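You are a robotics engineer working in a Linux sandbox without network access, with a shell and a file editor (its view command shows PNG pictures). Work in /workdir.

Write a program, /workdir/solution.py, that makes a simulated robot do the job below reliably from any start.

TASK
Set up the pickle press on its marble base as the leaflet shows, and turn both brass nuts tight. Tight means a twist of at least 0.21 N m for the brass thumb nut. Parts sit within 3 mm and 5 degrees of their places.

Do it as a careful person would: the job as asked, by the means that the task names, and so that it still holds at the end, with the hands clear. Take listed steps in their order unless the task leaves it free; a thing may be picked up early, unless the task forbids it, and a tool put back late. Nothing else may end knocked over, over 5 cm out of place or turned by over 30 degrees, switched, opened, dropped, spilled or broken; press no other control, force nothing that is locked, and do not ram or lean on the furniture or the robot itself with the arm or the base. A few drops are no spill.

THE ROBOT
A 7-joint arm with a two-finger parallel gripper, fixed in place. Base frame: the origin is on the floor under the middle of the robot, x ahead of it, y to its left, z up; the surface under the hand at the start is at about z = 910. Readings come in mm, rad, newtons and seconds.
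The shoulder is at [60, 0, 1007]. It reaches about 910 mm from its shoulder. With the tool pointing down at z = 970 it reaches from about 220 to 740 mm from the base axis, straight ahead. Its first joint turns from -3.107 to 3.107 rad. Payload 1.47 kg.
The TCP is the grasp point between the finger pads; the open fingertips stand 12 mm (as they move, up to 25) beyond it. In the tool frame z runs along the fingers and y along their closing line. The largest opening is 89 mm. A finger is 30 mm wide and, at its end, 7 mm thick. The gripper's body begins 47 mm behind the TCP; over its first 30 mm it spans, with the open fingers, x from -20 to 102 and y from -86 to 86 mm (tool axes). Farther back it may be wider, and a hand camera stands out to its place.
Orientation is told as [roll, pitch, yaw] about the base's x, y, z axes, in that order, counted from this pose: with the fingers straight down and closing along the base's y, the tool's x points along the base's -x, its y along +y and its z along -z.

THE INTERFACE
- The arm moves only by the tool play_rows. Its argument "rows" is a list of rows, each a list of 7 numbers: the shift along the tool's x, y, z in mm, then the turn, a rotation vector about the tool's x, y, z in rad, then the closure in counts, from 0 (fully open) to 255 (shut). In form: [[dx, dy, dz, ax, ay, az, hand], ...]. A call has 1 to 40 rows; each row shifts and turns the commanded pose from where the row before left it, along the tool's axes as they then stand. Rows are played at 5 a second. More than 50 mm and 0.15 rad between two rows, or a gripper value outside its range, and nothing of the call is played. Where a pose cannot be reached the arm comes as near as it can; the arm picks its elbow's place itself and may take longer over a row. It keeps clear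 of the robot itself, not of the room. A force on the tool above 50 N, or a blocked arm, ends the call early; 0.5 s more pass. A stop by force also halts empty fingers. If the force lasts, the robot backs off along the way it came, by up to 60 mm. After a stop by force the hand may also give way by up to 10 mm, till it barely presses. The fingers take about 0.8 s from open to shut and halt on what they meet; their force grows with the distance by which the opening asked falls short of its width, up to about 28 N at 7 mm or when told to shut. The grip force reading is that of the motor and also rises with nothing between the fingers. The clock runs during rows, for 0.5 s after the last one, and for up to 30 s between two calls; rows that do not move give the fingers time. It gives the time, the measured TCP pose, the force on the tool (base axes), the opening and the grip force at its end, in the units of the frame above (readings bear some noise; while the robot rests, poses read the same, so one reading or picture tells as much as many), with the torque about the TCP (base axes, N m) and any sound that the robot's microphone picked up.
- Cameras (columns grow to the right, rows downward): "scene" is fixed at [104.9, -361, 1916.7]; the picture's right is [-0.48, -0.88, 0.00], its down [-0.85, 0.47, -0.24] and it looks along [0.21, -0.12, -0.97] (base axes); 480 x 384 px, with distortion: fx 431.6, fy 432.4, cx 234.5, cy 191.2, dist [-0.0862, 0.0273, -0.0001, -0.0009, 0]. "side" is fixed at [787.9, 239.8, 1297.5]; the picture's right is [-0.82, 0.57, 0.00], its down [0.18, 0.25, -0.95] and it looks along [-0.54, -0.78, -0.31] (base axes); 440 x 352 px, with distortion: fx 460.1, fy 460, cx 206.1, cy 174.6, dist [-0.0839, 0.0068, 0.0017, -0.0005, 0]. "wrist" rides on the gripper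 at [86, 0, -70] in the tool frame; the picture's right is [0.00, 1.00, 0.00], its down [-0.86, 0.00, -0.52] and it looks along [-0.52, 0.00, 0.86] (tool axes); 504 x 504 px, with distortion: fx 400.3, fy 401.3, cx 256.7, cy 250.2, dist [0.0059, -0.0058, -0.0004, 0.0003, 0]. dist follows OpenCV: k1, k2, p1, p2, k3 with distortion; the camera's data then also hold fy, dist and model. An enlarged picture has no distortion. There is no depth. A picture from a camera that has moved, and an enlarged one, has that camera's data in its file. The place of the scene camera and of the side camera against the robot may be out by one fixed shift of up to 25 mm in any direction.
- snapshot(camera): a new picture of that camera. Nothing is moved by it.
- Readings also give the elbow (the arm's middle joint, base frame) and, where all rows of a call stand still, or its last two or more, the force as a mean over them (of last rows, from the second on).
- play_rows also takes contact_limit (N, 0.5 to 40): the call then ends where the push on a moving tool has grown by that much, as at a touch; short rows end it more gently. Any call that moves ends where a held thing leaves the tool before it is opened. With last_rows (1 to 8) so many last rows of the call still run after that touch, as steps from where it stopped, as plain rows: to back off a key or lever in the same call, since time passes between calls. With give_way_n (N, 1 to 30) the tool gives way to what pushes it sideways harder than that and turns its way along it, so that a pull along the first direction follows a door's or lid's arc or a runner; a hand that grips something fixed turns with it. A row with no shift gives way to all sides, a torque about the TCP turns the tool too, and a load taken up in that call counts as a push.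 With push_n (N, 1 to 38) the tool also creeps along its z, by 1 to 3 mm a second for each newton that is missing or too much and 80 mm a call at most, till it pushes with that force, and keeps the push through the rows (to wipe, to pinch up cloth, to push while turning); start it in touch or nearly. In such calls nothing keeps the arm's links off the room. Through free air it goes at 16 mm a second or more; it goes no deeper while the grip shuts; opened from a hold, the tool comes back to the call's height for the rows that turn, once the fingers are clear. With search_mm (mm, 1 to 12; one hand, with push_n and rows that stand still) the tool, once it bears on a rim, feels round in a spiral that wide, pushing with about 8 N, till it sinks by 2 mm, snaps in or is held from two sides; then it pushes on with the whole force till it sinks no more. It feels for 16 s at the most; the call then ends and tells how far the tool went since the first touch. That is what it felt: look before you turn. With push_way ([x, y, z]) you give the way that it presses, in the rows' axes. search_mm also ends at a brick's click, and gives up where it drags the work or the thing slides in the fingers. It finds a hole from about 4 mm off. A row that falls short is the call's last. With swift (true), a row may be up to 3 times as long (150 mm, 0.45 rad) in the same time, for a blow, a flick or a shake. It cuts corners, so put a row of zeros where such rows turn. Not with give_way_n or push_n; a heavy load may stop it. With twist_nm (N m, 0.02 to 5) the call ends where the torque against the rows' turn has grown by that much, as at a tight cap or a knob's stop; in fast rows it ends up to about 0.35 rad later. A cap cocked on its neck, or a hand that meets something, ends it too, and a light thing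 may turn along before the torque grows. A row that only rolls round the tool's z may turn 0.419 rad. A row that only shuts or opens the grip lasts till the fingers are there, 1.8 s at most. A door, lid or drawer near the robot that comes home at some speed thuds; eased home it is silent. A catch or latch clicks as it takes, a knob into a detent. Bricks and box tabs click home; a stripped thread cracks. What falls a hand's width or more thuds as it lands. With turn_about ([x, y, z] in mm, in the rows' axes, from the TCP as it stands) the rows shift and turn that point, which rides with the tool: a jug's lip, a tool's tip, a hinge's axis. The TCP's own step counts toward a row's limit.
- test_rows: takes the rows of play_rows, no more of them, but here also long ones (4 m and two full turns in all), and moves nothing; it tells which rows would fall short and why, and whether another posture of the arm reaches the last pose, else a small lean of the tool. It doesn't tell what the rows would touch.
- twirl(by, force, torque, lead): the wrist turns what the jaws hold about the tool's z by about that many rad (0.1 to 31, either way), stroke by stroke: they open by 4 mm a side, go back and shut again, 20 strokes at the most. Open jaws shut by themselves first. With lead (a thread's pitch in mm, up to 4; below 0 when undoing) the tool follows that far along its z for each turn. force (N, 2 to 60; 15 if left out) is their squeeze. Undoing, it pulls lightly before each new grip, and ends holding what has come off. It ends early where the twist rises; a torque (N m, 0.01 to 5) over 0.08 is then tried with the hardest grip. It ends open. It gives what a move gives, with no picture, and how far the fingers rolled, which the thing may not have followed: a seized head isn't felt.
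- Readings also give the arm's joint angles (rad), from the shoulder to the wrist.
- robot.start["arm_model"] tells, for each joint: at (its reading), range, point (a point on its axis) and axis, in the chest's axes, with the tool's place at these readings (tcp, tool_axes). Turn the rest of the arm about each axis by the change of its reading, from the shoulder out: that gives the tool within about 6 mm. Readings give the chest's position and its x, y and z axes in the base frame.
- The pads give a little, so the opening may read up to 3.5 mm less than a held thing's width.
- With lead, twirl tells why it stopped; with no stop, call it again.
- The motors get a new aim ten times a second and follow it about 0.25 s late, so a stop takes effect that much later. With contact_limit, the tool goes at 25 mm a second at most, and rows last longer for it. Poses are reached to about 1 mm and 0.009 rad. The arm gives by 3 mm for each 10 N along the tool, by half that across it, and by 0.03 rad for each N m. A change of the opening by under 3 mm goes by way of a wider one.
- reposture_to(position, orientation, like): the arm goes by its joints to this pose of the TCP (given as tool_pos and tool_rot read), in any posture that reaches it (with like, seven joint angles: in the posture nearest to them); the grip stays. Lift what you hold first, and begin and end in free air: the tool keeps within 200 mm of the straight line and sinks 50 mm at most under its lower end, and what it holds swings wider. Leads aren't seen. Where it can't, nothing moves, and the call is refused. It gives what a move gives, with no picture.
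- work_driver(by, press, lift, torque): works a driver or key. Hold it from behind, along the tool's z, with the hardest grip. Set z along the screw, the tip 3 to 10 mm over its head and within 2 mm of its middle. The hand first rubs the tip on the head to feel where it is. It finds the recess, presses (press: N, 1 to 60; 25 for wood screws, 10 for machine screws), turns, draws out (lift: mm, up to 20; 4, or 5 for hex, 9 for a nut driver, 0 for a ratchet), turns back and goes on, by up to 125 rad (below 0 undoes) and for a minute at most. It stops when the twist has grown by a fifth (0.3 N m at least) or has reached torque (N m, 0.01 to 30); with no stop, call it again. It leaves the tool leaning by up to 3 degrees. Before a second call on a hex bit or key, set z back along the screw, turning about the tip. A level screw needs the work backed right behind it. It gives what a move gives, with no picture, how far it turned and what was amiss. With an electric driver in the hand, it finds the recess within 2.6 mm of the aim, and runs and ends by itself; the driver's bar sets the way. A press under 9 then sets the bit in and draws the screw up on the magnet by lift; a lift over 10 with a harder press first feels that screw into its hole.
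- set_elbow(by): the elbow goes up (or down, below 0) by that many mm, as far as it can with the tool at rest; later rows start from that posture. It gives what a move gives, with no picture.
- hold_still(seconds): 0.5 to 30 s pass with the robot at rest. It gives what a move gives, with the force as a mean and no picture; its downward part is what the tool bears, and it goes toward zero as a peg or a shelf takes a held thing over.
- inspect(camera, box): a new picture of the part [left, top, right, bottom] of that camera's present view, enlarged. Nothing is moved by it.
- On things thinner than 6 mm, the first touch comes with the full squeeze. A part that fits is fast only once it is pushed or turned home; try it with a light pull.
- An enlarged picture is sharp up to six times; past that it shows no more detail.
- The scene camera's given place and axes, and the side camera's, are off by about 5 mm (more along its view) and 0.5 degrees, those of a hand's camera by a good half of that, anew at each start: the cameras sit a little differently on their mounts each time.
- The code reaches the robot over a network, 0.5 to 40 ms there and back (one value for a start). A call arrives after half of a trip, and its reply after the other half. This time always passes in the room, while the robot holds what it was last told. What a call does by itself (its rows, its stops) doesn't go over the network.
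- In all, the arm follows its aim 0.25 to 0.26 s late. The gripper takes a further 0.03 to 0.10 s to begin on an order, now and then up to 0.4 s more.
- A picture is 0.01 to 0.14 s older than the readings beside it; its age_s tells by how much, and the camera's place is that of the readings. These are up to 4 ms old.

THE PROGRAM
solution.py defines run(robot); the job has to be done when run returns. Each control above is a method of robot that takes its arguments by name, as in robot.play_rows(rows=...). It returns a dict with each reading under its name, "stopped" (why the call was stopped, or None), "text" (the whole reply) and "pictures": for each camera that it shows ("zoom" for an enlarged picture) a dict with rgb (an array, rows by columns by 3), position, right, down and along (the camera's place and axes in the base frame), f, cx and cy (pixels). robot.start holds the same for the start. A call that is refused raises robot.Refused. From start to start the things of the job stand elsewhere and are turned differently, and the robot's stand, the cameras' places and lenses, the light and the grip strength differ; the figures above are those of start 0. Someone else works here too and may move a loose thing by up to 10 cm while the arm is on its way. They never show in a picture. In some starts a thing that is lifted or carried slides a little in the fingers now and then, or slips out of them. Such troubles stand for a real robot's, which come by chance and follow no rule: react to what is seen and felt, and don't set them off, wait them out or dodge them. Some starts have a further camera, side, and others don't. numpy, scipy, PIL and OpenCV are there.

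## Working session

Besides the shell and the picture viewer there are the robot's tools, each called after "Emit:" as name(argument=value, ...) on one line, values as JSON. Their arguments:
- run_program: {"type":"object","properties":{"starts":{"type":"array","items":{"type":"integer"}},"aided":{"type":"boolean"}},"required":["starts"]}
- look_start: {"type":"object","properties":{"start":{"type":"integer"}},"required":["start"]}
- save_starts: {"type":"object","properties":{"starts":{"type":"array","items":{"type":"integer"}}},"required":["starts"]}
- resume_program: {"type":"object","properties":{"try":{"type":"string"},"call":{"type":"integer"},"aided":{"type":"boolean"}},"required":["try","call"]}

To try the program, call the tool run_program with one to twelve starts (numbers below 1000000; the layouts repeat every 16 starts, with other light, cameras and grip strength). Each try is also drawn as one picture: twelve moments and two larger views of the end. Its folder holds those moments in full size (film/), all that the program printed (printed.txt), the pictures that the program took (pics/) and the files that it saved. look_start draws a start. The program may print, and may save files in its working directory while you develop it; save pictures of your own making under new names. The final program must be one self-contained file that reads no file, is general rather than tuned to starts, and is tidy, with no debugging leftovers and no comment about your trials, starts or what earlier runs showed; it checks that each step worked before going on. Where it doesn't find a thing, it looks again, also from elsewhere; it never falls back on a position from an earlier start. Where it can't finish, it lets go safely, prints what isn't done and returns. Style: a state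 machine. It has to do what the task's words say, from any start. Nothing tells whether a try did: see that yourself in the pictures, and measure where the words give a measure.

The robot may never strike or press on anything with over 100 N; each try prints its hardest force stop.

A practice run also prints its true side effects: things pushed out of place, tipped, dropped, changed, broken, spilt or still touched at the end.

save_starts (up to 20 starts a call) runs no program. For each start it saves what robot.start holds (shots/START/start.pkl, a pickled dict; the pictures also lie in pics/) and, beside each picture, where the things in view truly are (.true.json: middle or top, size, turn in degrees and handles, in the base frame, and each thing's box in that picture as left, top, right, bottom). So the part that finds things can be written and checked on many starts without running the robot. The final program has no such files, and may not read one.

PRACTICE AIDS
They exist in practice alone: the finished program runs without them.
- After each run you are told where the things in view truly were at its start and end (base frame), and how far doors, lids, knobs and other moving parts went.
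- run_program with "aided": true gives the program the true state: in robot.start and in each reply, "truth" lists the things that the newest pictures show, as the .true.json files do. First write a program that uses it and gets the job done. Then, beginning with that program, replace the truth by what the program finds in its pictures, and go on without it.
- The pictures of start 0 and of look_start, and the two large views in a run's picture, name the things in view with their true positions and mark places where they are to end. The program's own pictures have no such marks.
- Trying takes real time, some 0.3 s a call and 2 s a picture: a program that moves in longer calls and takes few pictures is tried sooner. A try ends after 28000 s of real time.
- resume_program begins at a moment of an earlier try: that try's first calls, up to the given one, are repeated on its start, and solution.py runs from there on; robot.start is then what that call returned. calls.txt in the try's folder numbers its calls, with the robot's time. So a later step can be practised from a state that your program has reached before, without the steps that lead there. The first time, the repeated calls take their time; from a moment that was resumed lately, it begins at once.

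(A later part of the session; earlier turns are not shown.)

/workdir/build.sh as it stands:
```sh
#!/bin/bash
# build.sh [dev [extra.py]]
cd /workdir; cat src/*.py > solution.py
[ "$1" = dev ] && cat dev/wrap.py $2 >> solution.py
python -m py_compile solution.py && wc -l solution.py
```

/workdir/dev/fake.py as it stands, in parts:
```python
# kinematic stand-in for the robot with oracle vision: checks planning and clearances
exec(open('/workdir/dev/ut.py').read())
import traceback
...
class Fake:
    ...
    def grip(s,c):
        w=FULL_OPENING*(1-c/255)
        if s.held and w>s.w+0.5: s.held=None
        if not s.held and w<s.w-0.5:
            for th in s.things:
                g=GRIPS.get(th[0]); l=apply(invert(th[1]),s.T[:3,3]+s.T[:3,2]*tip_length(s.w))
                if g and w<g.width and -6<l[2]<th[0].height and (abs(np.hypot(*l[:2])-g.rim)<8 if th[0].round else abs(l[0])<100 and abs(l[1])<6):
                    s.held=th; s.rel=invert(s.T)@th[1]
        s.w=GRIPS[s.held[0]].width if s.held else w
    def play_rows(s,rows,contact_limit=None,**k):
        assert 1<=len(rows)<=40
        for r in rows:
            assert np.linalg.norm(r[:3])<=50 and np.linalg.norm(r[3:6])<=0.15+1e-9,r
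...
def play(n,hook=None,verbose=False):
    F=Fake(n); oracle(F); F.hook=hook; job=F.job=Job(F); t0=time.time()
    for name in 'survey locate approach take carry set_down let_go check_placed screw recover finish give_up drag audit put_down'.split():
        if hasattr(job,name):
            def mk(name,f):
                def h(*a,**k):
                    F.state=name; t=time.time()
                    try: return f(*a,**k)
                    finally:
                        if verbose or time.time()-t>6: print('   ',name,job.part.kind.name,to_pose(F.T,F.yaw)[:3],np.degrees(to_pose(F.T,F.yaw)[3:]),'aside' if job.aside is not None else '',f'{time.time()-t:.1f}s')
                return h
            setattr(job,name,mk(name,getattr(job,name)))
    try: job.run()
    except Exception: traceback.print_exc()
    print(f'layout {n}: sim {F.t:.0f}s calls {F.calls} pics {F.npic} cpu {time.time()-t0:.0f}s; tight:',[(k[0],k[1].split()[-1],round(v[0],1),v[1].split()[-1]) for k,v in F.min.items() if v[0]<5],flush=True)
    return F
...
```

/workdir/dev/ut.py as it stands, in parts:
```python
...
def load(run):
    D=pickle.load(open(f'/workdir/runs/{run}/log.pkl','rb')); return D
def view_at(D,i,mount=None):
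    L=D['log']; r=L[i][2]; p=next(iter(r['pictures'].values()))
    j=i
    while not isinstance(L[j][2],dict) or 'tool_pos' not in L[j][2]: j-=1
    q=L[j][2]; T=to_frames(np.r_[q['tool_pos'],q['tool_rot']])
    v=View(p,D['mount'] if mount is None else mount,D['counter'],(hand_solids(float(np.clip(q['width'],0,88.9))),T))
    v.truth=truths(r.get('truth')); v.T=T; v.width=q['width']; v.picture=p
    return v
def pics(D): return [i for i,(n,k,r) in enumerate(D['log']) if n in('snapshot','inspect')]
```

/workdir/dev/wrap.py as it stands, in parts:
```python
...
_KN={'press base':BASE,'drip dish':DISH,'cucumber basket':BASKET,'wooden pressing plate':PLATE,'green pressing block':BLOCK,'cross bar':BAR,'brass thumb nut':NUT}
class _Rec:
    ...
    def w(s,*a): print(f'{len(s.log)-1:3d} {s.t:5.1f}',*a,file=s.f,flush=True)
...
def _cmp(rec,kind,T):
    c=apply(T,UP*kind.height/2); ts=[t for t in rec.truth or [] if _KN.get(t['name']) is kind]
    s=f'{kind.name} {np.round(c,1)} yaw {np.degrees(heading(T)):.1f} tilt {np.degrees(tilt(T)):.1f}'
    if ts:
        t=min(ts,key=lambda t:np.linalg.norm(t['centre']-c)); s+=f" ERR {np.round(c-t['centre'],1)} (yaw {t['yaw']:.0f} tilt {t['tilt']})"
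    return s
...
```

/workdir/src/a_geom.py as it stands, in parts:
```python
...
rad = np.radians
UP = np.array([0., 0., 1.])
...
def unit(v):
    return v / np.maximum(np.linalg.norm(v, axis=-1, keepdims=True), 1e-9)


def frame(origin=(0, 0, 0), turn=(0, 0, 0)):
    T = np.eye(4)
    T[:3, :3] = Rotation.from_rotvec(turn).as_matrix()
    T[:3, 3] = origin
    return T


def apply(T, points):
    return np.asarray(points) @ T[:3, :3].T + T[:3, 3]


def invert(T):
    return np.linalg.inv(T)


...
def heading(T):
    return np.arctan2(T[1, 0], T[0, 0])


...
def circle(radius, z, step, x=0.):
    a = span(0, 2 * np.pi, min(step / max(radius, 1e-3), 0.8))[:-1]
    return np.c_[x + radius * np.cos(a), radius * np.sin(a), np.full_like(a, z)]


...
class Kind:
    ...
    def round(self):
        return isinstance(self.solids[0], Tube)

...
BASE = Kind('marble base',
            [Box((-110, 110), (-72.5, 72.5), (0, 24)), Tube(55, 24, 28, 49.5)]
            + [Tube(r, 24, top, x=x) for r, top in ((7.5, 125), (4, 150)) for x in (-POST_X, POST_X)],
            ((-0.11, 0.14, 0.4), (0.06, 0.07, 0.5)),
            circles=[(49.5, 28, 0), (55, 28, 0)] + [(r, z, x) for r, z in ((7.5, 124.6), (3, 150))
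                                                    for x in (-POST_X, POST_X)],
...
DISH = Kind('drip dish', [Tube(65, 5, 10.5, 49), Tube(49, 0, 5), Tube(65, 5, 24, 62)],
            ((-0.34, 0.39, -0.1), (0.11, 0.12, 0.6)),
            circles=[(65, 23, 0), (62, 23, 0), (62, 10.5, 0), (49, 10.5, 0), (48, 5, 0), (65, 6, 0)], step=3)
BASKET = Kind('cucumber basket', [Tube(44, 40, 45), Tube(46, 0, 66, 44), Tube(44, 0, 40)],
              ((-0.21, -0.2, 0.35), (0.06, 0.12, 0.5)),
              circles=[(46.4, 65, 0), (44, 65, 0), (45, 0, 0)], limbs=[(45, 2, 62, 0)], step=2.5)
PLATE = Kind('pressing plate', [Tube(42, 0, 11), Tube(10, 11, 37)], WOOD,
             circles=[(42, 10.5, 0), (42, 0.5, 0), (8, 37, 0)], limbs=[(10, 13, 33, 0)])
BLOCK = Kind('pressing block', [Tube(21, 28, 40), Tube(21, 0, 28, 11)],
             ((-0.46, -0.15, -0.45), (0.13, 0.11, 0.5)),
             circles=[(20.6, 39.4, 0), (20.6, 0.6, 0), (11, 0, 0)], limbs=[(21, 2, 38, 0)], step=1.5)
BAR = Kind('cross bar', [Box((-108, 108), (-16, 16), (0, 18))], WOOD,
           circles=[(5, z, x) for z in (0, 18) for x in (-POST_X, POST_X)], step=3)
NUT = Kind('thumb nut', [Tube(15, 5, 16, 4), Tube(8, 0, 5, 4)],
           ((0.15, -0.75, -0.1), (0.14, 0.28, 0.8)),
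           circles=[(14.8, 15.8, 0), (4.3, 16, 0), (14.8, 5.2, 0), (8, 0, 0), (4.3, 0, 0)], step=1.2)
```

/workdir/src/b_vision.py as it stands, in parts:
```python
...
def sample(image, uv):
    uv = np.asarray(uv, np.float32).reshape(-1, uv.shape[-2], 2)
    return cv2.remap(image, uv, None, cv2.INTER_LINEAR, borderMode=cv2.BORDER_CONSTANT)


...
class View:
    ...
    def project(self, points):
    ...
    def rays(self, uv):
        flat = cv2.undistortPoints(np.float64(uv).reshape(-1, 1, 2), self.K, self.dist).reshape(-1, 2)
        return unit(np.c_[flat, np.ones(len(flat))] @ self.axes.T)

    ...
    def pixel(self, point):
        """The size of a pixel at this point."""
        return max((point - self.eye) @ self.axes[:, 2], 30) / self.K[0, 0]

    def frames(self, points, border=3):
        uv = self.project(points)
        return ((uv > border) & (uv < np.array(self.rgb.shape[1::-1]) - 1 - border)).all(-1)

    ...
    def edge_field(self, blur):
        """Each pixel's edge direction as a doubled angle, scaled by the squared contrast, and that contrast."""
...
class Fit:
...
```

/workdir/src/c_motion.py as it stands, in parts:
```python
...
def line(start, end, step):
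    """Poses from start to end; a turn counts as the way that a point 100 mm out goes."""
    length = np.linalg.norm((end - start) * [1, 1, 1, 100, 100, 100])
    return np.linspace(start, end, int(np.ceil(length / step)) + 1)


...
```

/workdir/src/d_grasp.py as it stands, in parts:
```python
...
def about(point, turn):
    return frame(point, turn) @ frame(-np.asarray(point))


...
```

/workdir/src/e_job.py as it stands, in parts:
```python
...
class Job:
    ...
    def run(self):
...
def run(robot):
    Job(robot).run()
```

```bash
cd /workdir && python - <<'E'
s=open('/workdir/dev/fake.py').read()
s=s.replace("""s.held=th; s.rel=invert(s.T)@th[1]
""","""s.held=th; s.rel=invert(s.T)@th[1]
                    if th[0] is BAR:
                        y=s.rel[:3,1]*np.sign(s.rel[1,1]); c=apply(s.rel,UP*9); r=np.cross(y,[0,1,0])
                        s.rel=about(c,unit(r)*np.arcsin(np.linalg.norm(r)))@s.rel; s.rel[1,3]-=c[1]
""").replace("round(v[0],1)","round(float(v[0]),1)")
open('/workdir/dev/fake.py','w').write(s)
E
(timeout 550 python dev/fake.py 1 2 3 4 5 6 7 > /tmp/f1.txt 2>&1 &  timeout 550 python dev/fake.py 8 9 10 11 12 13 14 15 > /tmp/f2.txt 2>&1; wait); cat /tmp/f1.txt /tmp/f2.txt | grep -v 'is set up'
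```

```text
layout 1: sim 403s calls 137 pics 57 cpu 14s; tight: [('set_down', 'dish', 4.7, 'base'), ('set_down', 'plate', 3.3, 'basket'), ('take', 'block', 4.0, 'bar'), ('set_down', 'bar', 2.8, 'base'), ('let_go', 'bar', 2.3, 'block'), ('set_down', 'nut', 2.8, 'base')]
layout 2: sim 396s calls 136 pics 57 cpu 11s; tight: [('set_down', 'dish', 3.0, 'base'), ('let_go', 'dish', 3.1, 'base'), ('set_down', 'basket', 3.2, 'dish'), ('set_down', 'plate', 3.3, 'basket'), ('set_down', 'bar', 2.8, 'base'), ('take', 'nut', 2.4, 'counter'), ('set_down', 'nut', 3.1, 'base')]
layout 3: sim 399s calls 136 pics 57 cpu 14s; tight: [('set_down', 'dish', 3.2, 'base'), ('set_down', 'plate', 3.1, 'basket'), ('set_down', 'block', 2.7, 'plate'), ('set_down', 'bar', 3.0, 'block'), ('let_go', 'bar', 4.3, 'block'), ('set_down', 'nut', 3.0, 'base')]
layout 4: sim 403s calls 137 pics 57 cpu 13s; tight: [('set_down', 'dish', 4.9, 'base'), ('set_down', 'plate', 3.4, 'basket'), ('set_down', 'bar', 3.0, 'base'), ('set_down', 'nut', 3.1, 'base')]
layout 5: sim 394s calls 136 pics 57 cpu 14s; tight: [('set_down', 'dish', 4.8, 'base'), ('set_down', 'block', 3.2, 'plate'), ('set_down', 'bar', 3.0, 'base'), ('let_go', 'bar', 2.5, 'block'), ('set_down', 'nut', 3.1, 'base')]
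cross bar: the hand finds no way to take it
cross bar: the hand finds no way to take it
cross bar: the hand finds no way to take it
cross bar: the hand finds no way to take it
cross bar: the hand finds no way to take it
cross bar: the hand finds no way to take it
cross bar: the hand finds no way to take it
cross bar: the hand finds no way to take it
Not done: cross bar, thumb nut, thumb nut
layout 6: sim 181s calls 131 pics 50 cpu 12s; tight: [('set_down', 'dish', 2.9, 'base'), ('set_down', 'basket', 3.4, 'dish'), ('set_down', 'plate', 3.4, 'basket')]
layout 7: sim 392s calls 136 pics 57 cpu 11s; tight: [('set_down', 'dish', 2.9, 'base'), ('let_go', 'dish', 3.1, 'base'), ('set_down', 'basket', 3.3, 'dish'), ('set_down', 'plate', 3.4, 'basket'), ('set_down', 'block', 2.9, 'plate'), ('set_down', 'bar', 2.9, 'base'), ('let_go', 'bar', 2.2, 'block'), ('set_down', 'nut', 3.0, 'base')]
layout 8: sim 403s calls 136 pics 57 cpu 14s; tight: [('set_down', 'dish', 4.5, 'base'), ('set_down', 'plate', 3.5, 'basket'), ('set_down', 'block', 2.7, 'plate'), ('set_down', 'bar', 2.9, 'block'), ('let_go', 'bar', 4.1, 'block'), ('take', 'nut', 4.0, 'bar'), ('carry', 'nut', 4.5, 'bar'), ('set_down', 'nut', 3.2, 'base')]
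layout 9: sim 390s calls 136 pics 57 cpu 11s; tight: [('set_down', 'dish', 3.1, 'base'), ('set_down', 'basket', 3.3, 'dish'), ('approach', 'bar', 4.8, 'plane'), ('take', 'bar', 4.6, 'plane'), ('set_down', 'bar', 3.4, 'block'), ('set_down', 'nut', 2.9, 'base')]
layout 10: sim 395s calls 136 pics 57 cpu 15s; tight: [('set_down', 'dish', 4.3, 'base'), ('set_down', 'block', 2.8, 'plate'), ('set_down', 'bar', 2.9, 'base'), ('let_go', 'bar', 2.3, 'block')]
layout 11: sim 400s calls 136 pics 57 cpu 14s; tight: [('set_down', 'dish', 3.1, 'base'), ('set_down', 'basket', 3.4, 'dish'), ('set_down', 'plate', 3.3, 'basket'), ('set_down', 'block', 2.9, 'plate'), ('take', 'bar', 2.3, 'plane'), ('set_down', 'bar', 3.0, 'base'), ('set_down', 'nut', 2.7, 'base')]
layout 12: sim 391s calls 135 pics 57 cpu 14s; tight: [('set_down', 'dish', 3.0, 'base'), ('set_down', 'basket', 3.4, 'dish'), ('set_down', 'plate', 3.5, 'basket'), ('set_down', 'block', 2.6, 'plate'), ('set_down', 'bar', 1.4, 'block')]
layout 13: sim 399s calls 136 pics 57 cpu 12s; tight: [('set_down', 'dish', 3.1, 'base'), ('set_down', 'basket', 3.5, 'dish'), ('set_down', 'plate', 3.5, 'basket'), ('set_down', 'block', 2.9, 'plate'), ('set_down', 'bar', 3.0, 'base'), ('let_go', 'bar', 4.1, 'block'), ('set_down', 'nut', 3.0, 'base')]
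layout 14: sim 394s calls 136 pics 57 cpu 12s; tight: [('set_down', 'dish', 3.2, 'base'), ('let_go', 'dish', 3.3, 'base'), ('set_down', 'basket', 3.2, 'dish'), ('set_down', 'plate', 3.6, 'basket'), ('set_down', 'block', 2.9, 'plate'), ('set_down', 'bar', 2.7, 'block'), ('set_down', 'nut', 2.8, 'base')]
layout 15: sim 391s calls 135 pics 57 cpu 14s; tight: [('set_down', 'dish', 3.1, 'base'), ('set_down', 'basket', 3.5, 'dish'), ('set_down', 'bar', 3.4, 'block'), ('set_down', 'nut', 2.8, 'base')]
```

```bash
cd /workdir && cat > dev/oracle.py <<'E'
def _main(job):
    rec=job.robot; g=globals(); real=g['search']
    def pool(kind):
        for n,k,r in rec.log[::-1]:
            if isinstance(r,dict):
                for t in r.get('truth') or []:
                    if _KN.get(t['name']) is kind: yield t
    def made(kind,t,R=None):
        T=frame(turn=UP*rad(t['yaw'])) if R is None else R.copy()
        if R is not None and t['tilt']<3:
            d=(rad(t['yaw'])-heading(R)+np.pi/2)%np.pi-np.pi/2
            T=frame(turn=UP*(heading(R)+(0 if kind.round else d)))
        T[:3,3]=t['centre']-T[:3,2]*kind.height/2
        return Fit(T,.9,.9)
    def search_(kind,seeds,*a,**k):
        c=apply(seeds[0],UP*kind.height/2)
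        ts=[t for t in rec.truth or [] if _KN.get(t['name']) is kind and np.linalg.norm(t['centre']-c)<25]
        if not ts: return Fit(seeds[0]) if kind is not BASE else Fit(seeds[0],.9,.9)
        f=made(kind,ts[0],seeds[0]); rec.w('   oracle',_cmp(rec,kind,f.T),'moved',np.round(apply(f.T,UP*kind.height/2)-c,1)); return f
    def find_(kind,views,middle,others,taken=()):
        for t in pool(kind):
            if all(np.linalg.norm(t['centre'][:2]-q[:2])>20 for q in taken): return made(kind,t)
        return Fit(np.eye(4))
    g['search'],g['find']=search_,find_
    job.run()
E
./build.sh dev dev/oracle.py
```

```text
1449 solution.py
```

Emit:
run_program(starts=[16,18,21,28], aided=true)

```text
start 16: the program ran to its end; ended at 585 s after 254 calls; force stops 0; side effects: none; picture: runs/019_start16/film.png
truly, at the start (base frame, mm): press base middle [389.0, -502.0, 985.0], turned -135.0 degrees; drip dish middle [584.0, -340.0, 934.0], turned -143.0 degrees; cucumber basket middle [469.0, -283.0, 955.0], turned -143.0 degrees; wooden pressing plate middle [278.0, -688.0, 940.0], turned -138.0 degrees; green pressing block middle [217.0, -628.0, 942.0], turned -138.0 degrees; cross bar middle [161.0, -704.0, 939.0], turned -48.0 degrees; brass thumb nut middle [199.0, -560.0, 930.0], turned -138.0 degrees; brass thumb nut middle [153.0, -601.0, 930.0], turned -138.0 degrees; dish board middle [531.0, -316.0, 916.0], turned -143.0 degrees
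truly, at the end (base frame, mm): press base middle [389.0, -502.0, 985.0], turned -135.0 degrees; drip dish middle [390.0, -502.0, 946.0], turned -164.0 degrees; cucumber basket middle [389.0, -502.0, 972.0], turned -151.0 degrees; wooden pressing plate middle [389.0, -502.0, 1001.0], turned -135.0 degrees; green pressing block middle [389.0, -501.0, 1014.0], turned -136.0 degrees; cross bar middle [389.0, -502.0, 1044.0], turned 45.0 degrees; brass thumb nut middle [328.0, -563.0, 1061.0], turned 133.0 degrees; brass thumb nut middle [450.0, -441.0, 1061.0], turned 129.0 degrees; pickle press leaflet middle [553.0, -597.0, 1055.0], turned -135.0 degrees; dish board middle [531.0, -316.0, 916.0], turned -143.0 degrees; cancel button middle [737.0, -546.0, 987.0], slid to -0.0 (shut 0.0, open 2.0); browning dial middle [733.0, -543.0, 948.0], turned to 0.0 degrees (shut 0.0, open 250.0); bar board middle [208.0, -663.0, 920.0], turned -138.0 degrees; nearly spent towel roll middle [613.0, -714.0, 932.0], turned -127.0 degrees; toaster lever middle [789.0, -592.0, 1020.0], slid to -0.0 (shut 0.0, open 48.0); bowl cupboard drawer middle [237.0, -484.0, 786.0], slid to 0.0 (shut 0.0, open 475.0)
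truly, parts that move: cancel button slides from 0 (shut) to 2 (open) mm: -0 at the start, -0 to -0 on the way, -0 at the end; browning dial turns from 0 (shut) to 250 (open) degrees: 0 at the start, 0 to 0 on the way, 0 at the end; bowl cupboard drawer slides from 0 (shut) to 475 (open) mm: 0 at the start, 0 to 0 on the way, 0 at the end; toaster lever slides from 0 (shut) to 48 (open) mm: -0 at the start, -0 to -0 on the way, -0 at the end
cross bar: it does not go into its place
The press is set up and both nuts are tight.

start 18: the program ran to its end; ended at 536 s after 201 calls; force stops 0; side effects: none; picture: runs/019_start18/film.png
truly, at the start (base frame, mm): press base middle [354.0, -423.0, 985.0], turned 139.0 degrees; drip dish middle [594.0, -370.0, 934.0], turned -135.0 degrees; cucumber basket middle [454.0, -300.0, 955.0], turned 105.0 degrees; wooden pressing plate middle [298.0, -673.0, 940.0], turned -134.0 degrees; green pressing block middle [233.0, -618.0, 942.0], turned -134.0 degrees; cross bar middle [183.0, -699.0, 939.0], turned -44.0 degrees; brass thumb nut middle [287.0, -518.0, 918.0], turned -57.0 degrees; brass thumb nut middle [164.0, -615.0, 930.0], turned -128.0 degrees; dish board middle [537.0, -353.0, 916.0], turned -135.0 degrees
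truly, at the end (base frame, mm): press base middle [354.0, -423.0, 985.0], turned 139.0 degrees; drip dish middle [355.0, -422.0, 946.0], turned -145.0 degrees; cucumber basket middle [354.0, -423.0, 972.0], turned 108.0 degrees; wooden pressing plate middle [354.0, -422.0, 1001.0], turned -131.0 degrees; green pressing block middle [354.0, -422.0, 1014.0], turned -130.0 degrees; cross bar middle [354.0, -423.0, 1044.0], turned -41.0 degrees; brass thumb nut middle [290.0, -366.0, 1061.0], turned -149.0 degrees; brass thumb nut middle [419.0, -480.0, 1061.0], turned 138.0 degrees; pickle press leaflet middle [544.0, -615.0, 1055.0], turned -135.0 degrees; dish board middle [537.0, -353.0, 916.0], turned -135.0 degrees; bar board middle [226.0, -653.0, 920.0], turned -134.0 degrees; cancel button middle [737.0, -546.0, 987.0], slid to -0.0 (shut 0.0, open 2.0); bowl cupboard drawer middle [237.0, -484.0, 786.0], slid to 0.0 (shut 0.0, open 475.0); browning dial middle [733.0, -543.0, 948.0], turned to 0.0 degrees (shut 0.0, open 250.0); nearly spent towel roll middle [613.0, -714.0, 932.0], turned -127.0 degrees; wine glass middle [410.0, -860.0, 1032.0], turned -135.0 degrees
truly, parts that move: cancel button slides from 0 (shut) to 2 (open) mm: -0 at the start, -0 to -0 on the way, -0 at the end; bowl cupboard drawer slides from 0 (shut) to 475 (open) mm: 0 at the start, 0 to 0 on the way, 0 at the end; browning dial turns from 0 (shut) to 250 (open) degrees: 0 at the start, 0 to 0 on the way, 0 at the end; blender speed dial turns from 0 (shut) to 120 (open) degrees: 0 at the start, 0 to 0 on the way, 0 at the end
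The press is set up and both nuts are tight.

start 21: the program ran to its end; ended at 511 s after 196 calls; force stops 0; side effects: none; picture: runs/019_start21/film.png
truly, at the start (base frame, mm): press base middle [389.0, -431.0, 985.0], turned -135.0 degrees; drip dish middle [594.0, -300.0, 934.0], turned -135.0 degrees; cucumber basket middle [499.0, -182.0, 955.0], turned -141.0 degrees; wooden pressing plate middle [312.0, -602.0, 940.0], turned -135.0 degrees; green pressing block middle [222.0, -566.0, 942.0], turned -55.0 degrees; cross bar middle [196.0, -624.0, 939.0], turned -45.0 degrees; brass thumb nut middle [208.0, -475.0, 930.0], turned -81.0 degrees; brass thumb nut middle [183.0, -522.0, 930.0], turned -135.0 degrees; dish board middle [537.0, -283.0, 916.0], turned -135.0 degrees
truly, at the end (base frame, mm): press base middle [389.0, -431.0, 985.0], turned -135.0 degrees; drip dish middle [389.0, -431.0, 946.0], turned -135.0 degrees; cucumber basket middle [389.0, -432.0, 972.0], turned -134.0 degrees; wooden pressing plate middle [389.0, -431.0, 1001.0], turned -135.0 degrees; green pressing block middle [389.0, -431.0, 1014.0], turned -60.0 degrees; cross bar middle [389.0, -430.0, 1044.0], turned 45.0 degrees; brass thumb nut middle [328.0, -492.0, 1061.0], turned -167.0 degrees; brass thumb nut middle [450.0, -370.0, 1061.0], turned 128.0 degrees; pickle press leaflet middle [544.0, -544.0, 1055.0], turned -135.0 degrees; dish board middle [537.0, -283.0, 916.0], turned -135.0 degrees; cancel button middle [737.0, -476.0, 987.0], slid to -0.0 (shut 0.0, open 2.0); browning dial middle [733.0, -473.0, 948.0], turned to 0.0 degrees (shut 0.0, open 250.0); bar board middle [241.0, -580.0, 920.0], turned -135.0 degrees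; nearly spent towel roll middle [613.0, -644.0, 932.0], turned -127.0 degrees; toaster lever middle [789.0, -521.0, 1020.0], slid to -0.0 (shut 0.0, open 48.0); wine glass middle [410.0, -789.0, 1032.0], turned -135.0 degrees
truly, parts that move: cancel button slides from 0 (shut) to 2 (open) mm: -0 at the start, -0 to -0 on the way, -0 at the end; browning dial turns from 0 (shut) to 250 (open) degrees: 0 at the start, 0 to 0 on the way, 0 at the end; toaster lever slides from 0 (shut) to 48 (open) mm: -0 at the start, -0 to -0 on the way, -0 at the end; bowl cupboard drawer slides from 0 (shut) to 475 (open) mm: 0 at the start, 0 to 0 on the way, 0 at the end; blender speed dial turns from 0 (shut) to 120 (open) degrees: 0 at the start, 0 to 0 on the way, 0 at the end
The press is set up and both nuts are tight.

start 28: the program ran to its end; ended at 505 s after 196 calls; force stops 0; side effects: none; picture: runs/019_start28/film.png
truly, at the start (base frame, mm): press base middle [530.0, -30.0, 985.0], turned -90.0 degrees; drip dish middle [582.0, 208.0, 934.0], turned -90.0 degrees; cucumber basket middle [467.0, 150.0, 955.0], turned -90.0 degrees; wooden pressing plate middle [596.0, -205.0, 940.0], turned -90.0 degrees; green pressing block middle [511.0, -210.0, 942.0], turned -90.0 degrees; cross bar middle [530.0, -303.0, 939.0], turned 0.0 degrees; brass thumb nut middle [448.0, -178.0, 930.0], turned -90.0 degrees; brass thumb nut middle [437.0, -256.0, 930.0], turned -17.0 degrees; dish board middle [530.0, 180.0, 916.0], turned -90.0 degrees
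truly, at the end (base frame, mm): press base middle [530.0, -30.0, 985.0], turned -90.0 degrees; drip dish middle [530.0, -29.0, 946.0], turned -90.0 degrees; cucumber basket middle [531.0, -30.0, 972.0], turned -90.0 degrees; wooden pressing plate middle [530.0, -30.0, 1001.0], turned -90.0 degrees; green pressing block middle [530.0, -29.0, 1014.0], turned -90.0 degrees; cross bar middle [530.0, -30.0, 1044.0], turned 90.0 degrees; brass thumb nut middle [530.0, -116.0, 1061.0], turned 178.0 degrees; brass thumb nut middle [530.0, 56.0, 1061.0], turned -106.0 degrees; pickle press leaflet middle [719.0, 0.0, 1055.0], turned -90.0 degrees; dish board middle [530.0, 180.0, 916.0], turned -90.0 degrees; cancel button middle [807.0, 184.0, 987.0], slid to -0.0 (shut 0.0, open 2.0); browning dial middle [802.0, 184.0, 948.0], turned to 0.0 degrees (shut 0.0, open 250.0); bar board middle [530.0, -240.0, 920.0], turned -90.0 degrees; nearly spent towel roll middle [838.0, -22.0, 932.0], turned -82.0 degrees; toaster lever middle [875.0, 189.0, 1020.0], slid to -0.0 (shut 0.0, open 48.0); wine glass middle [798.0, -268.0, 1032.0], turned -90.0 degrees
truly, parts that move: bowl cupboard drawer slides from 0 (shut) to 475 (open) mm: 0 at the start, 0 to 0 on the way, 0 at the end; cancel button slides from 0 (shut) to 2 (open) mm: -0 at the start, -0 to -0 on the way, -0 at the end; browning dial turns from 0 (shut) to 250 (open) degrees: 0 at the start, 0 to 0 on the way, 0 at the end; toaster lever slides from 0 (shut) to 48 (open) mm: -0 at the start, -0 to -0 on the way, -0 at the end; blender speed dial turns from 0 (shut) to 120 (open) degrees: 0 at the start, 0 to 0 on the way, 0 at the end
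The press is set up and both nuts are tight.
```

```bash
cd /workdir; sed -n '/== approach cross bar/,$p' runs/019_start16/trace.txt | grep -v -e '== measure' | sed -e "s/{'contact_limit': 3.0}/G/" -e 's/stopped in row/ST/' -e 's/: the force on the tool.*//' | cut -c1-170 | head -150
```

```text
118 161.8 == approach cross bar
119 163.0     play_ 2  [389.4, -501.4, 1085.4] [  0   0 -90] F [-0.27, -0.03, -0.22] T [-0.02, -0.03, -0.02] w 47.6   
120 171.7     play_ 40  [171.3, -654.3, 999.5] [-13  -8 -23] F [-0.1, 0.3, -0.4] T [-0.02, -0.01, 0.01] w 47.6   
121 173.1     play_ 4  [158.1, -677.9, 999.4] [-14  -8 -46] F [-0.1, 0.8, -0.2] T [0.02, 0.02, -0.01] w 47.6   
122 173.8     repos   [158.2, -678.7, 999.9] [-14  -8 -46] F [0.1, 0.3, -0.7] T [0.03, -0.03, -0.02] w 47.6   
123 173.8    oracle cross bar [ 161. -704.  939.] yaw -48.0 tilt 0.0 ERR [0. 0. 0.] (yaw -48 tilt 0) moved [0. 0. 0.]
123 173.8 == take cross bar
124 174.8     play_ 2  [157.4, -680.3, 992.0] [-14  -8 -46] F [-0.3, 0.4, -0.1] T [-0.05, -0.01, 0.01] w 47.6   
125 175.5     repos   [157.4, -680.3, 992.1] [-14  -8 -46] F [0.0, -0.1, -0.8] T [0.02, 0.0, -0.02] w 47.6   
126 178.1     play_ 10 G [155.2, -690.6, 956.1] [-14  -8 -46] F [0.0, 0.1, 0.0] T [-0.01, 0.0, 0.03] w 47.6   
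127 178.1    oracle cross bar [ 161. -704.  939.] yaw -48.0 tilt 0.0 ERR [0. 0. 0.] (yaw -48 tilt 0) moved [0. 0. 0.]
128 179.7     play_ 3  [155.1, -690.8, 959.5] [-14  -8 -46] F [-0.07, 0.14, 2.5] T [0.06, -0.02, 0.03] w 34.2   
129 181.2     play_ 5  [154.2, -689.3, 969.1] [-14  -8 -46] F [-0.4, 0.1, -1.2] T [0.04, 0.02, 0.01] w 34.2   
129 181.2 == carry cross bar
130 185.7     play_ 19  [373.3, -503.1, 1106.6] [ 0 -8 45] F [0.0, 0.5, -0.6] T [-0.02, -0.02, -0.02] w 33.6   
131 186.4     repos   [373.3, -504.5, 1106.8] [ 0 -8 45] F [0.2, -0.5, -0.8] T [0.01, 0.02, 0.03] w 33.6   
131 186.4 == set_down cross bar
132 186.4    oracle cross bar [ 383. -494. 1087.] yaw 44.8 tilt 0.1 ERR [0. 0. 0.] (yaw 45 tilt 9) moved [-0.6  0.2 -1.6]
132 186.4   in hand [-10.2   0.6  30.5] [-0.139 -0.    -0.99 ]
133 186.4    oracle marble base [ 389. -502.  985.] yaw -135.0 tilt 0.0 ERR [0. 0. 0.] (yaw -135 tilt 0) moved [0. 0. 0.]
134 188.1     play_ 5 G [379.7, -512.6, 1094.2] [ 0 -8 45] F [-0.5, -0.5, -1.1] T [-0.02, -0.03, -0.03] w 33.6   
135 188.8     play_ 1 G [379.9, -512.5, 1092.5] [ 0 -8 45] F [-0.3, 0.1, -0.5] T [0.0, -0.02, -0.02] w 33.6   
136 189.6     repos   [378.8, -512.9, 1092.0] [ 0 -8 45] F [-0.1, -0.9, -0.5] T [0.0, 0.0, -0.04] w 33.6   
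137 192.4     play_ 16 G [378.7, -512.3, 1073.4] [ 0 -8 45] F [0.0, 0.0, -1.3] T [-0.06, 0.03, -0.07] w 32.3  ST 12
138 193.5     play_ 7 G [378.6, -512.3, 1072.1] [ 0 -8 45] F [-0.7, -1.3, -1.2] T [-0.01, 0.02, -0.01] w 31.9  ST 3
139 194.6     play_ 7 G [378.7, -512.6, 1071.7] [ 0 -8 45] F [0.0, 0.4, 0.1] T [-0.03, 0.0, -0.02] w 31.9  ST 3
140 194.6    oracle cross bar [ 389. -503. 1052.] yaw 45.1 tilt 0.0 ERR [0. 0. 0.] (yaw 45 tilt 5) moved [ 0.6 -0.9  0.1]
140 194.6   in hand [-9.9 -0.5 30.4] [-0.139 -0.    -0.99 ]
141 196.4     play_ 6 G [379.1, -512.8, 1091.6] [ 0 -8 45] F [0.6, 0.0, -0.8] T [0.0, 0.02, -0.01] w 31.9   
142 197.1     play_ 1 G [378.7, -512.2, 1092.4] [ 0 -8 45] F [0.5, -0.1, -1.0] T [0.0, 0.0, 0.03] w 31.9   
143 197.9     repos   [378.7, -512.2, 1092.0] [ 0 -8 45] F [-0.2, -0.8, -0.3] T [0.01, 0.0, 0.04] w 31.9   
144 199.2     play_ 16 G [378.5, -511.9, 1088.6] [ 0 -8 45] F [-0.3, 0.2, -0.4] T [-0.02, 0.03, 0.02] w 31.9  ST 4
145 200.4     play_ 15 G [378.5, -511.8, 1087.8] [ 0 -8 45] F [0.1, 0.2, -2.0] T [-0.01, 0.05, -0.03] w 31.9  ST 3
146 202.8     play_ 15 G [378.7, -512.1, 1074.3] [ 0 -8 45] F [-0.4, -0.5, -1.3] T [-0.02, 0.04, -0.01] w 31.9  ST 10
147 204.5     play_ 8 G [378.8, -511.9, 1070.2] [ 0 -8 45] F [-0.1, 0.0, -0.5] T [-0.1, 0.07, 0.03] w 31.9  ST 6
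148 205.7     play_ 6 G [378.5, -511.6, 1069.5] [ 0 -8 45] F [0.5, -0.4, 0.6] T [-0.01, 0.06, -0.05] w 31.9  ST 3
149 205.7    oracle cross bar [ 389. -502. 1050.] yaw 45.1 tilt 0.0 ERR [0. 0. 0.] (yaw 45 tilt 4) moved [0.2 0.  0.2]
149 205.7   in hand [-10.1  -0.7  30.2] [-0.139 -0.    -0.99 ]
150 207.7     play_ 6 G [378.9, -511.9, 1091.4] [ 0 -8 45] F [0.9, -0.3, -0.7] T [0.0, 0.02, -0.03] w 31.9   
151 208.5     play_ 1 G [378.8, -512.0, 1091.4] [ 0 -8 45] F [0.0, -0.2, -0.6] T [0.01, 0.01, 0.0] w 31.9   
152 209.2     repos   [378.8, -512.0, 1091.5] [ 0 -8 45] F [-0.2, -0.4, -0.5] T [0.0, -0.01, -0.01] w 31.9   
153 210.5     play_ 16 G [378.6, -511.4, 1087.2] [ 0 -8 45] F [0.0, 0.6, -1.3] T [-0.01, 0.04, -0.03] w 31.9  ST 4
154 211.7     play_ 14 G [378.8, -511.5, 1086.9] [ 0 -8 45] F [-0.6, 0.5, 0.8] T [-0.11, 0.08, -0.01] w 31.9  ST 3
155 211.7    oracle cross bar [ 389. -501. 1067.] yaw 45.1 tilt 0.2 ERR [0. 0. 0.] (yaw 45 tilt 3) moved [-0.2  1.  -0.3]
155 211.7   in hand [-10.6   0.2  30.6] [-0.139 -0.    -0.99 ]
156 212.7     play_ 2 G [378.7, -512.0, 1091.1] [ 0 -8 45] F [0.7, -0.6, -1.0] T [-0.02, -0.02, 0.03] w 31.9   
157 213.4     play_ 1 G [378.8, -512.8, 1091.6] [ 0 -8 45] F [-0.2, 0.1, -1.9] T [-0.05, 0.02, 0.0] w 31.9   
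158 214.2     repos   [378.7, -512.8, 1091.7] [ 0 -8 45] F [-0.5, 0.5, -0.9] T [0.01, 0.04, 0.03] w 31.9   
159 217.3     play_ 16 G [378.7, -512.8, 1069.0] [ 0 -8 45] F [0.3, -0.9, 0.3] T [-0.06, 0.08, -0.05] w 31.9  ST 13
160 218.4     play_ 5 G [378.8, -512.9, 1068.8] [ 0 -8 45] F [0.5, 1.2, 0.7] T [-0.11, 0.13, -0.02] w 31.9  ST 3
161 218.4    oracle cross bar [ 389. -503. 1049.] yaw 45.1 tilt 0.2 ERR [0. 0. 0.] (yaw 45 tilt 3) moved [ 0.  -0.6  0.1]
161 218.4   in hand [-10.1  -0.2  30.5] [-0.139  0.    -0.99 ]
161 218.4 !! TROUBLE it does not go into its place
161 218.4 == recover cross bar
162 219.5     play_ 2 G [378.8, -513.2, 1073.5] [ 0 -8 45] F [0.1, -0.2, -1.3] T [0.0, 0.01, 0.0] w 31.9   
162 219.5 == carry cross bar
163 224.5     play_ 18  [178.7, -347.0, 979.3] [ 0 -8  3] F [-0.2, -0.2, -1.1] T [0.0, 0.01, -0.02] w 31.9   
164 225.3     repos   [179.9, -345.5, 978.9] [ 0 -8  3] F [-0.8, -0.3, -1.4] T [0.0, -0.01, -0.02] w 31.9   
164 225.3 == set_down cross bar
165 225.3    oracle cross bar [ 194. -345.  959.] yaw 3.2 tilt 0.2 ERR [0. 0. 0.] (yaw 3 tilt 3) moved [-0.1 -0.1 -0.1]
165 225.3   in hand [-10.   -0.3  30.5] [-0.139  0.    -0.99 ]
166 225.3    oracle marble base [ 389. -502.  985.] yaw -135.0 tilt 0.0 ERR [0. 0. 0.] (yaw -135 tilt 0) moved [0. 0. 0.]
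167 226.1     play_ 1 G [179.8, -345.7, 978.9] [ 0 -8  3] F [-0.1, 0.3, -0.3] T [0.02, 0.02, 0.0] w 31.9   
168 227.7     play_ 5 G [179.9, -345.0, 961.0] [ 0 -8  3] F [0.3, 0.3, -1.1] T [0.03, -0.02, 0.02] w 31.9   
169 228.4     repos   [180.0, -345.1, 961.4] [ 0 -8  3] F [-0.6, 0.0, -1.1] T [-0.01, 0.04, 0.03] w 31.9   
170 231.1     play_ 14 G [180.1, -345.6, 944.7] [ 0 -8  3] F [0.8, 0.2, -0.6] T [-0.01, 0.02, -0.02] w 31.9  ST 11
171 232.2     play_ 5 G [180.1, -346.1, 944.2] [ 0 -8  3] F [-0.8, 0.2, 0.1] T [-0.04, 0.15, -0.02] w 31.9  ST 3
172 232.2    oracle cross bar [ 194. -345.  924.] yaw 3.2 tilt 0.4 ERR [0. 0. 0.] (yaw 3 tilt 3) moved [-0.1  0.6 -0.3]
172 232.2   in hand [-9.9  0.3 30.8] [-0.139  0.    -0.99 ]
172 232.2 == let_go cross bar
173 233.4     play_ 2  [179.9, -346.0, 944.2] [ 0 -8  3] F [-0.23, 0.04, 0.16] T [0.04, -0.04, 0.0] w 42.0   
174 235.5     play_ 8  [174.8, -344.7, 1004.6] [ 0 -8  3] F [0.1, 0.5, -0.9] T [0.0, -0.01, -0.02] w 42.0   
174 235.5 == check_placed cross bar
175 235.5    oracle cross bar [ 195. -345.  919.] yaw 3.0 tilt 0.0 ERR [0. 0. 0.] (yaw 3 tilt 0) moved [ 1.  0. -5.]
175 235.5 == approach cross bar
176 236.9     play_ 2  [174.8, -344.7, 1004.5] [ 0 -8  3] F [-0.07, 0.04, -0.08] T [0.01, 0.01, 0.03] w 48.6   
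177 238.7     play_ 6  [182.9, -345.2, 980.9] [0 0 3] F [0.3, -0.1, -0.5] T [-0.04, -0.01, 0.02] w 48.6   
178 239.4     repos   [182.9, -345.2, 981.0] [0 0 3] F [-0.1, 0.0, -0.4] T [0.0, 0.04, -0.01] w 48.6   
179 239.4    oracle cross bar [ 195. -345.  919.] yaw 3.0 tilt 0.0 ERR [0. 0. 0.] (yaw 3 tilt 0) moved [0. 0. 0.]
179 239.4 == take cross bar
180 240.4     play_ 2  [182.8, -345.2, 972.7] [0 0 3] F [0.1, -0.8, 0.2] T [0.0, 0.01, -0.01] w 48.6   
181 241.2     repos   [182.9, -345.2, 972.9] [0 0 3] F [-0.7, -0.3, 0.0] T [-0.01, 0.04, -0.01] w 48.6   
182 243.7     play_ 10 G [183.1, -345.7, 934.9] [0 0 3] F [0.4, -0.2, 0.3] T [-0.02, 0.01, -0.02] w 48.6   
183 243.7    oracle cross bar [ 195. -345.  919.] yaw 3.0 tilt 0.0 ERR [0. 0. 0.] (yaw 3 tilt 0) moved [0. 0. 0.]
184 245.3     play_ 3  [183.0, -345.6, 934.8] [0 0 3] F [-0.04, 0.14, 0.23] T [0.0, -0.11, -0.03] w 31.7   
185 246.9     play_ 5  [183.1, -346.0, 947.5] [0 0 3] F [-0.2, -0.1, -1.3] T [0.01, 0.02, 0.02] w 31.7   
185 246.9 == carry cross bar
186 250.9     play_ 17  [380.3, -509.4, 1103.8] [ 0  0 45] F [-0.4, 0.7, -1.8] T [-0.02, 0.01, 0.0] w 31.7   
187 251.7     repos   [380.8, -510.4, 1105.3] [ 0  0 45] F [-0.1, 0.1, -0.7] T [0.0, -0.01, -0.02] w 31.7   
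187 251.7 == set_down cross bar
188 251.7    oracle cross bar [ 389. -502. 1089.] yaw 45.0 tilt 0.0 ERR [0. 0. 0.] (yaw 45 tilt 0) moved [-0.3 -0.1  0.2]
188 251.7   in hand [-11.7   0.2  25.3] [ 0.  0. -1.]
189 251.7    oracle marble base [ 389. -502.  985.] yaw -135.0 tilt 0.0 ERR [0. 0. 0.] (yaw -135 tilt 0) moved [0. 0. 0.]
190 253.2     play_ 4 G [381.0, -511.0, 1092.0] [ 0  0 45] F [0.1, -0.4, -1.0] T [-0.01, 0.0, 0.0] w 31.7   
191 253.9     play_ 1 G [380.9, -510.4, 1087.9] [ 0  0 45] F [0.2, 0.2, 0.5] T [-0.02, 0.02, -0.01] w 31.7   
192 254.7     repos   [381.0, -510.4, 1088.0] [ 0  0 45] F [-1.2, 0.4, -0.5] T [0.0, 0.0, 0.01] w 31.7   
193 256.6     play_ 16 G [380.9, -510.8, 1077.7] [ 0  0 45] F [-0.4, -0.4, 0.1] T [-0.01, -0.01, 0.01] w 31.7  ST 7
194 259.6     play_ 11 G [380.7, -510.4, 1059.9] [ 0  0 45] F [0.9, 0.3, 0.0] T [0.0, 0.05, -0.01] w 31.7  ST 11
195 259.6    oracle cross bar [ 389. -502. 1044.] yaw 45.0 tilt 0.0 ERR [0. 0. 0.] (yaw 45 tilt 0) moved [ 0.1 -0.   0.4]
195 259.6   in hand [-11.8   0.1  24.9] [-0.001 -0.    -1.   ]
195 259.6 == let_go cross bar
196 260.8     play_ 2  [380.7, -510.4, 1059.9] [ 0  0 45] F [-0.23, -0.17, -0.25] T [0.01, 0.01, 0.01] w 42.1   
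197 262.9     play_ 8  [381.3, -510.0, 1120.2] [ 0  0 45] F [0.1, -0.2, -0.5] T [-0.01, -0.01, 0.01] w 42.1   
197 262.9 == check_placed cross bar
198 262.9    oracle cross bar [ 389. -502. 1044.] yaw 45.0 tilt 0.0 ERR [0. 0. 0.] (yaw 45 tilt 0) moved [0. 0. 0.]
199 262.9    oracle marble base [ 389. -502.  985.] yaw -135.0 tilt 0.0 ERR [0. 0. 0.] (yaw -135 tilt 0) moved [0. 0. 0.]
199 262.9 == approach thumb nut
200 264.7     play_ 2  [381.4, -509.9, 1119.9] [ 0  0 45] F [-0.01, 0.03, 0.13] T [0.02, -0.01, -0.01] w 44.2   
201 267.5     play_ 11  [198.4, -559.7, 992.2] [ 0  0 42] F [-0.3, 0.5, 0.1] T [0.0, 0.0, 0.03] w 44.2   
202 268.3     repos   [198.5, -559.5, 993.4] [ 0  0 42] F [0.4, 1.0, 0.0] T [-0.01, 0.02, -0.02] w 44.2   
203 268.3    oracle thumb nut [ 199. -560.  930.] yaw -138.0 tilt 0.0 ERR [0. 0. 0.] (yaw -138 tilt 0) moved [0. 0. 0.]
203 268.3 == take thumb nut
204 269.3     play_ 2  [198.5, -560.0, 984.8] [ 0  0 42] F [0.1, -0.1, 0.2] T [0.0, 0.01, -0.02] w 44.2   
205 270.0     repos   [198.5, -560.0, 984.9] [ 0  0 42] F [0.2, 0.6, 0.0] T [0.0, -0.02, 0.0] w 44.2   
206 272.6     play_ 10 G [199.4, -559.4, 947.6] [ 0  0 42] F [0.0, 0.5, -0.3] T [0.0, 0.0, 0.0] w 44.2   
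207 272.6    oracle thumb nut [ 199. -560.  930.] yaw -138.0 tilt 0.0 ERR [0. 0. 0.] (yaw -138 tilt 0) moved [0. 0. 0.]
208 274.1     play_ 3  [199.3, -559.4, 947.8] [ 0  0 42] F [-0.06, -0.09, 0.23] T [0.0, -0.03, -0.02] w 30.1   
209 275.7     play_ 5  [198.6, -560.3, 960.2] [ 0  0 42] F [-0.3, 0.2, -0.5] T [0.0, 0.02, 0.02] w 30.1   
209 275.7 == carry thumb nut
210 279.0     play_ 13  [320.2, -544.9, 1106.1] [ 0  0 45] F [-0.5, 0.5, -0.5] T [0.02, -0.01, 0.0] w 30.1   
211 279.8     repos   [320.0, -544.9, 1106.3] [ 0  0 45] F [-0.2, -1.2, -0.7] T [0.01, 0.0, 0.0] w 30.1   
211 279.8 == set_down thumb nut
212 279.8    oracle thumb nut [ 320. -545. 1088.] yaw -135.2 tilt 0.0 ERR [0. 0. 0.] (yaw -135 tilt 0) moved [-0.  -0.1 -0.1]
212 279.8   in hand [ 0.1 -0.  26.3] [ 0.    -0.002 -1.   ]
213 279.8    oracle marble base [ 389. -502.  985.] yaw -135.0 tilt 0.0 ERR [0. 0. 0.] (yaw -135 tilt 0) moved [0. 0. 0.]
214 281.8     play_ 7 G [328.9, -562.5, 1092.9] [ 0  0 45] F [0.1, 0.6, -0.9] T [0.01, 0.0, -0.01] w 30.1   
215 282.5     play_ 1 G [328.1, -562.4, 1089.6] [ 0  0 45] F [0.5, 0.8, 0.5] T [0.0, -0.01, -0.01] w 30.1   
216 283.3     repos   [328.0, -562.5, 1089.2] [ 0  0 45] F [0.5, -0.8, 0.2] T [0.0, -0.03, 0.02] w 30.1   
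217 284.6     play_ 4 G [328.4, -562.4, 1085.3] [ 0  0 45] F [0.4, -0.4, -0.4] T [-0.03, -0.06, 0.03] w 30.1  ST 4
218 284.6    oracle thumb nut [ 328. -563. 1067.] yaw -135.2 tilt 0.0 ERR [0. 0. 0.] (yaw -135 tilt 0) moved [-0.4 -0.5  0. ]
218 284.6   in hand [ 0.8 -0.1 26.3] [-0.002 -0.002 -1.   ]
218 284.6 == screw thumb nut
219 285.8     play_ 3 G [328.4, -562.4, 1085.3] [ 0  0 45] F [-0.3, 0.3, -0.1] T [0.02, -0.02, 0.01] w 30.1  ST 3
220 286.7     play_ 1 G [328.4, -562.4, 1085.3] [ 0  0 45] F [0.28, 1.4, 0.42] T [0.01, -0.03, 0.01] w 30.1  ST 1
221 347.6     twirl  {'by': 31, 'force': 15, 'torque': 0.32, 'lead': 1.25} [328.1, -562.8, 1081.6] [  0  -1 -46] F [0.02, 0.17, -0.18] T [-0.01, 0.0, 0.02] w 45.0 17.279 
222 407.2     twirl  {'by': 31, 'force': 15, 'torque': 0.32, 'lead': 1.25} [328.6, -562.8, 1079.5] [ -1  -1 -57] F [-0.45, 0.09, -0.02] T [0.02, 0.03, 0.04] w 45.2 15.882
223 426.9     twirl  {'by': 31, 'force': 15, 'torque': 0.32, 'lead': 1.25} [328.4, -563.1, 1079.4] [  0   1 118] F [0.03, -0.04, -0.01] T [-0.01, 0.01, 0.01] w 44.2 0.017
224 428.4     play_ 5  [324.4, -555.0, 1099.5] [  0   1 118] F [0.4, -0.1, -0.3] T [0.0, 0.02, 0.04] w 44.2   
224 428.4 == check_placed thumb nut
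225 428.4    oracle thumb nut [ 328. -563. 1061.] yaw -135.0 tilt 0.0 ERR [0. 0. 0.] (yaw 133 tilt 0) moved [-0.2 -0.2  0. ]
226 428.4    oracle marble base [ 389. -502.  985.] yaw -135.0 tilt 0.0 ERR [0. 0. 0.] (yaw -135 tilt 0) moved [0. 0. 0.]
226 428.4 == approach thumb nut
227 429.8     play_ 2  [324.4, -555.0, 1099.4] [  0   1 118] F [-0.07, 0.07, 0.14] T [0.03, -0.01, -0.01] w 44.2   
228 432.9     play_ 12  [152.4, -600.0, 993.7] [  0   0 117] F [0.6, 0.1, -1.0] T [0.02, -0.03, 0.0] w 44.2   
229 433.6     repos   [152.8, -601.1, 992.9] [  0   0 117] F [0.0, 0.7, -0.4] T [0.0, -0.02, -0.01] w 44.2   
230 433.6    oracle thumb nut [ 153. -601.  930.] yaw -138.0 tilt 0.0 ERR [0. 0. 0.] (yaw -138 tilt 0) moved [0. 0. 0.]
230 433.6 == take thumb nut
231 434.6     play_ 2  [153.1, -601.2, 984.9] [  0   0 117] F [-0.4, -0.5, 1.2] T [-0.02, -0.02, 0.0] w 44.2   
232 435.4     repos   [153.0, -601.2, 985.0] [  0   0 117] F [0.1, -0.2, -0.8] T [-0.04, -0.01, -0.02] w 44.2   
233 437.9     play_ 10 G [153.0, -601.5, 947.1] [  0   0 117] F [0.2, -0.2, -0.8] T [0.01, -0.01, 0.0] w 44.2   
```

```bash
cd /workdir && cat > dev/t4.py <<'E'
exec(open('/workdir/dev/ut.py').read())
import matplotlib; matplotlib.use('Agg')
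E
python -c "import matplotlib" ; cat > dev/t4.py <<'E'
exec(open('/workdir/dev/ut.py').read())
runs=sys.argv[1:]
K=[DISH,BASKET,PLATE,BLOCK,NUT,BASE]
RS={k:np.arange(max(0.2,lo),hi,0.2) for k,lo,hi in zip(K,(40,36,0,0,0,42),(70,52,46,25,18,62))}
ZS={k:np.arange(lo,hi,0.25) for k,lo,hi in zip(K,(-3,-3,-3,-3,-3,18),(28,70,41,44,19,34))}
acc={k:np.zeros((len(ZS[k]),len(RS[k]))) for k in K}; cnt={k:a.copy() for k,a in acc.items()}
a=np.linspace(0,2*np.pi,60,endpoint=False); ring=np.c_[np.cos(a),np.sin(a),0*a]; tan=np.cross(UP,ring)
for run in runs:
    D=load(run)
    for i in pics(D):
        v=view_at(D,i)
        for k,T,t in v.truth:
            if k not in K or t['tilt']>0: continue
            c=apply(T,UP*k.height/2)
            if np.linalg.norm(c-v.eye)>260 or not v.frames(c,10) or v.pixel(c)>0.5: continue
            r,z=np.meshgrid(RS[k],ZS[k]); P=T[:3,3]+r.reshape(-1,1,1)*ring+z.reshape(-1,1,1)*UP
            uv=v.project(P); tt=unit(v.project(P+tan*.1)-uv); ang=np.stack([tt[...,1]**2-tt[...,0]**2,-2*tt[...,0]*tt[...,1]],-1)
            f=sample(v.edge_field(0.12/v.pixel(c)),uv); s=np.maximum((f[...,:2]*ang).sum(-1),0); s=s/(s+0.15**2)
            acc[k]+=s.sum(1).reshape(r.shape); cnt[k]+=v.frames(P).sum(1).reshape(r.shape)
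    del D
ims=[]
for k in K:
    A=acc[k]/np.maximum(cnt[k],1); A=(A-A.min())/(A.max()-A.min()+1e-9)
    im=cv2.applyColorMap(np.uint8(A*255),cv2.COLORMAP_INFERNO)[::-1]
    s=min(780/(RS[k][-1]-RS[k][0]),780/(ZS[k][-1]-ZS[k][0]))
    im=cv2.resize(im,(int(s*len(RS[k])*.2),int(s*len(ZS[k])*.25)),interpolation=cv2.INTER_CUBIC)
    X=lambda r:int((r-RS[k][0]+.1)*s); Y=lambda z:int((ZS[k][-1]-z+.125)*s)
    for r in range(int(RS[k][0]/5+1)*5,int(RS[k][-1]),5): cv2.putText(im,str(r),(X(r),12),0,.45,(255,255,255)); cv2.line(im,(X(r),0),(X(r),8),(255,255,255))
    for z in range(int(np.ceil(ZS[k][0]/5))*5,int(ZS[k][-1]),5): cv2.putText(im,str(z),(8,Y(z)),0,.45,(255,255,255)); cv2.line(im,(0,Y(z)),(8,Y(z)),(255,255,255))
    for r,z,x in k.circles:
        if x==0: cv2.circle(im,(X(r),Y(z)),4,(0,255,0))
    ims.append(np.pad(im,((0,800-im.shape[0]),(0,800-im.shape[1]),(0,0))))
    pk=np.argwhere((A==ndimage.maximum_filter(A,7))&(A>.4)); print(k.name,cnt[k].max()/60,[(round(RS[k][j],1),float(ZS[k][i]),round(A[i,j],2)) for i,j in sorted(pk,key=lambda p:-A[tuple(p)])[:8]].__repr__().replace('np.float64',''))
cv2.imwrite('/workdir/o.png',np.vstack([np.hstack(ims[:3]),np.hstack(ims[3:])]))
E
time python dev/t4.py 019_start16 019_start18 019_start21 019_start28
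```

```text
Traceback (most recent call last):
  File "<string>", line 1, in <module>
    import matplotlib
ModuleNotFoundError: No module named 'matplotlib'
Traceback (most recent call last):
  File "/workdir/dev/t4.py", line 18, in <module>
    f=sample(v.edge_field(0.12/v.pixel(c)),uv); s=np.maximum((f[...,:2]*ang).sum(-1),0); s=s/(s+0.15**2)
  File "<string>", line 204, in sample
cv2.error: OpenCV(4.12.0) /io/opencv/modules/imgproc/src/imgwarp.cpp:1713: error: (-215:Assertion failed) dst.cols < SHRT_MAX && dst.rows < SHRT_MAX && src.cols < SHRT_MAX && src.rows < SHRT_MAX in function 'remap'


real	0m12.519s
user	0m11.209s
sys	0m1.522s
```

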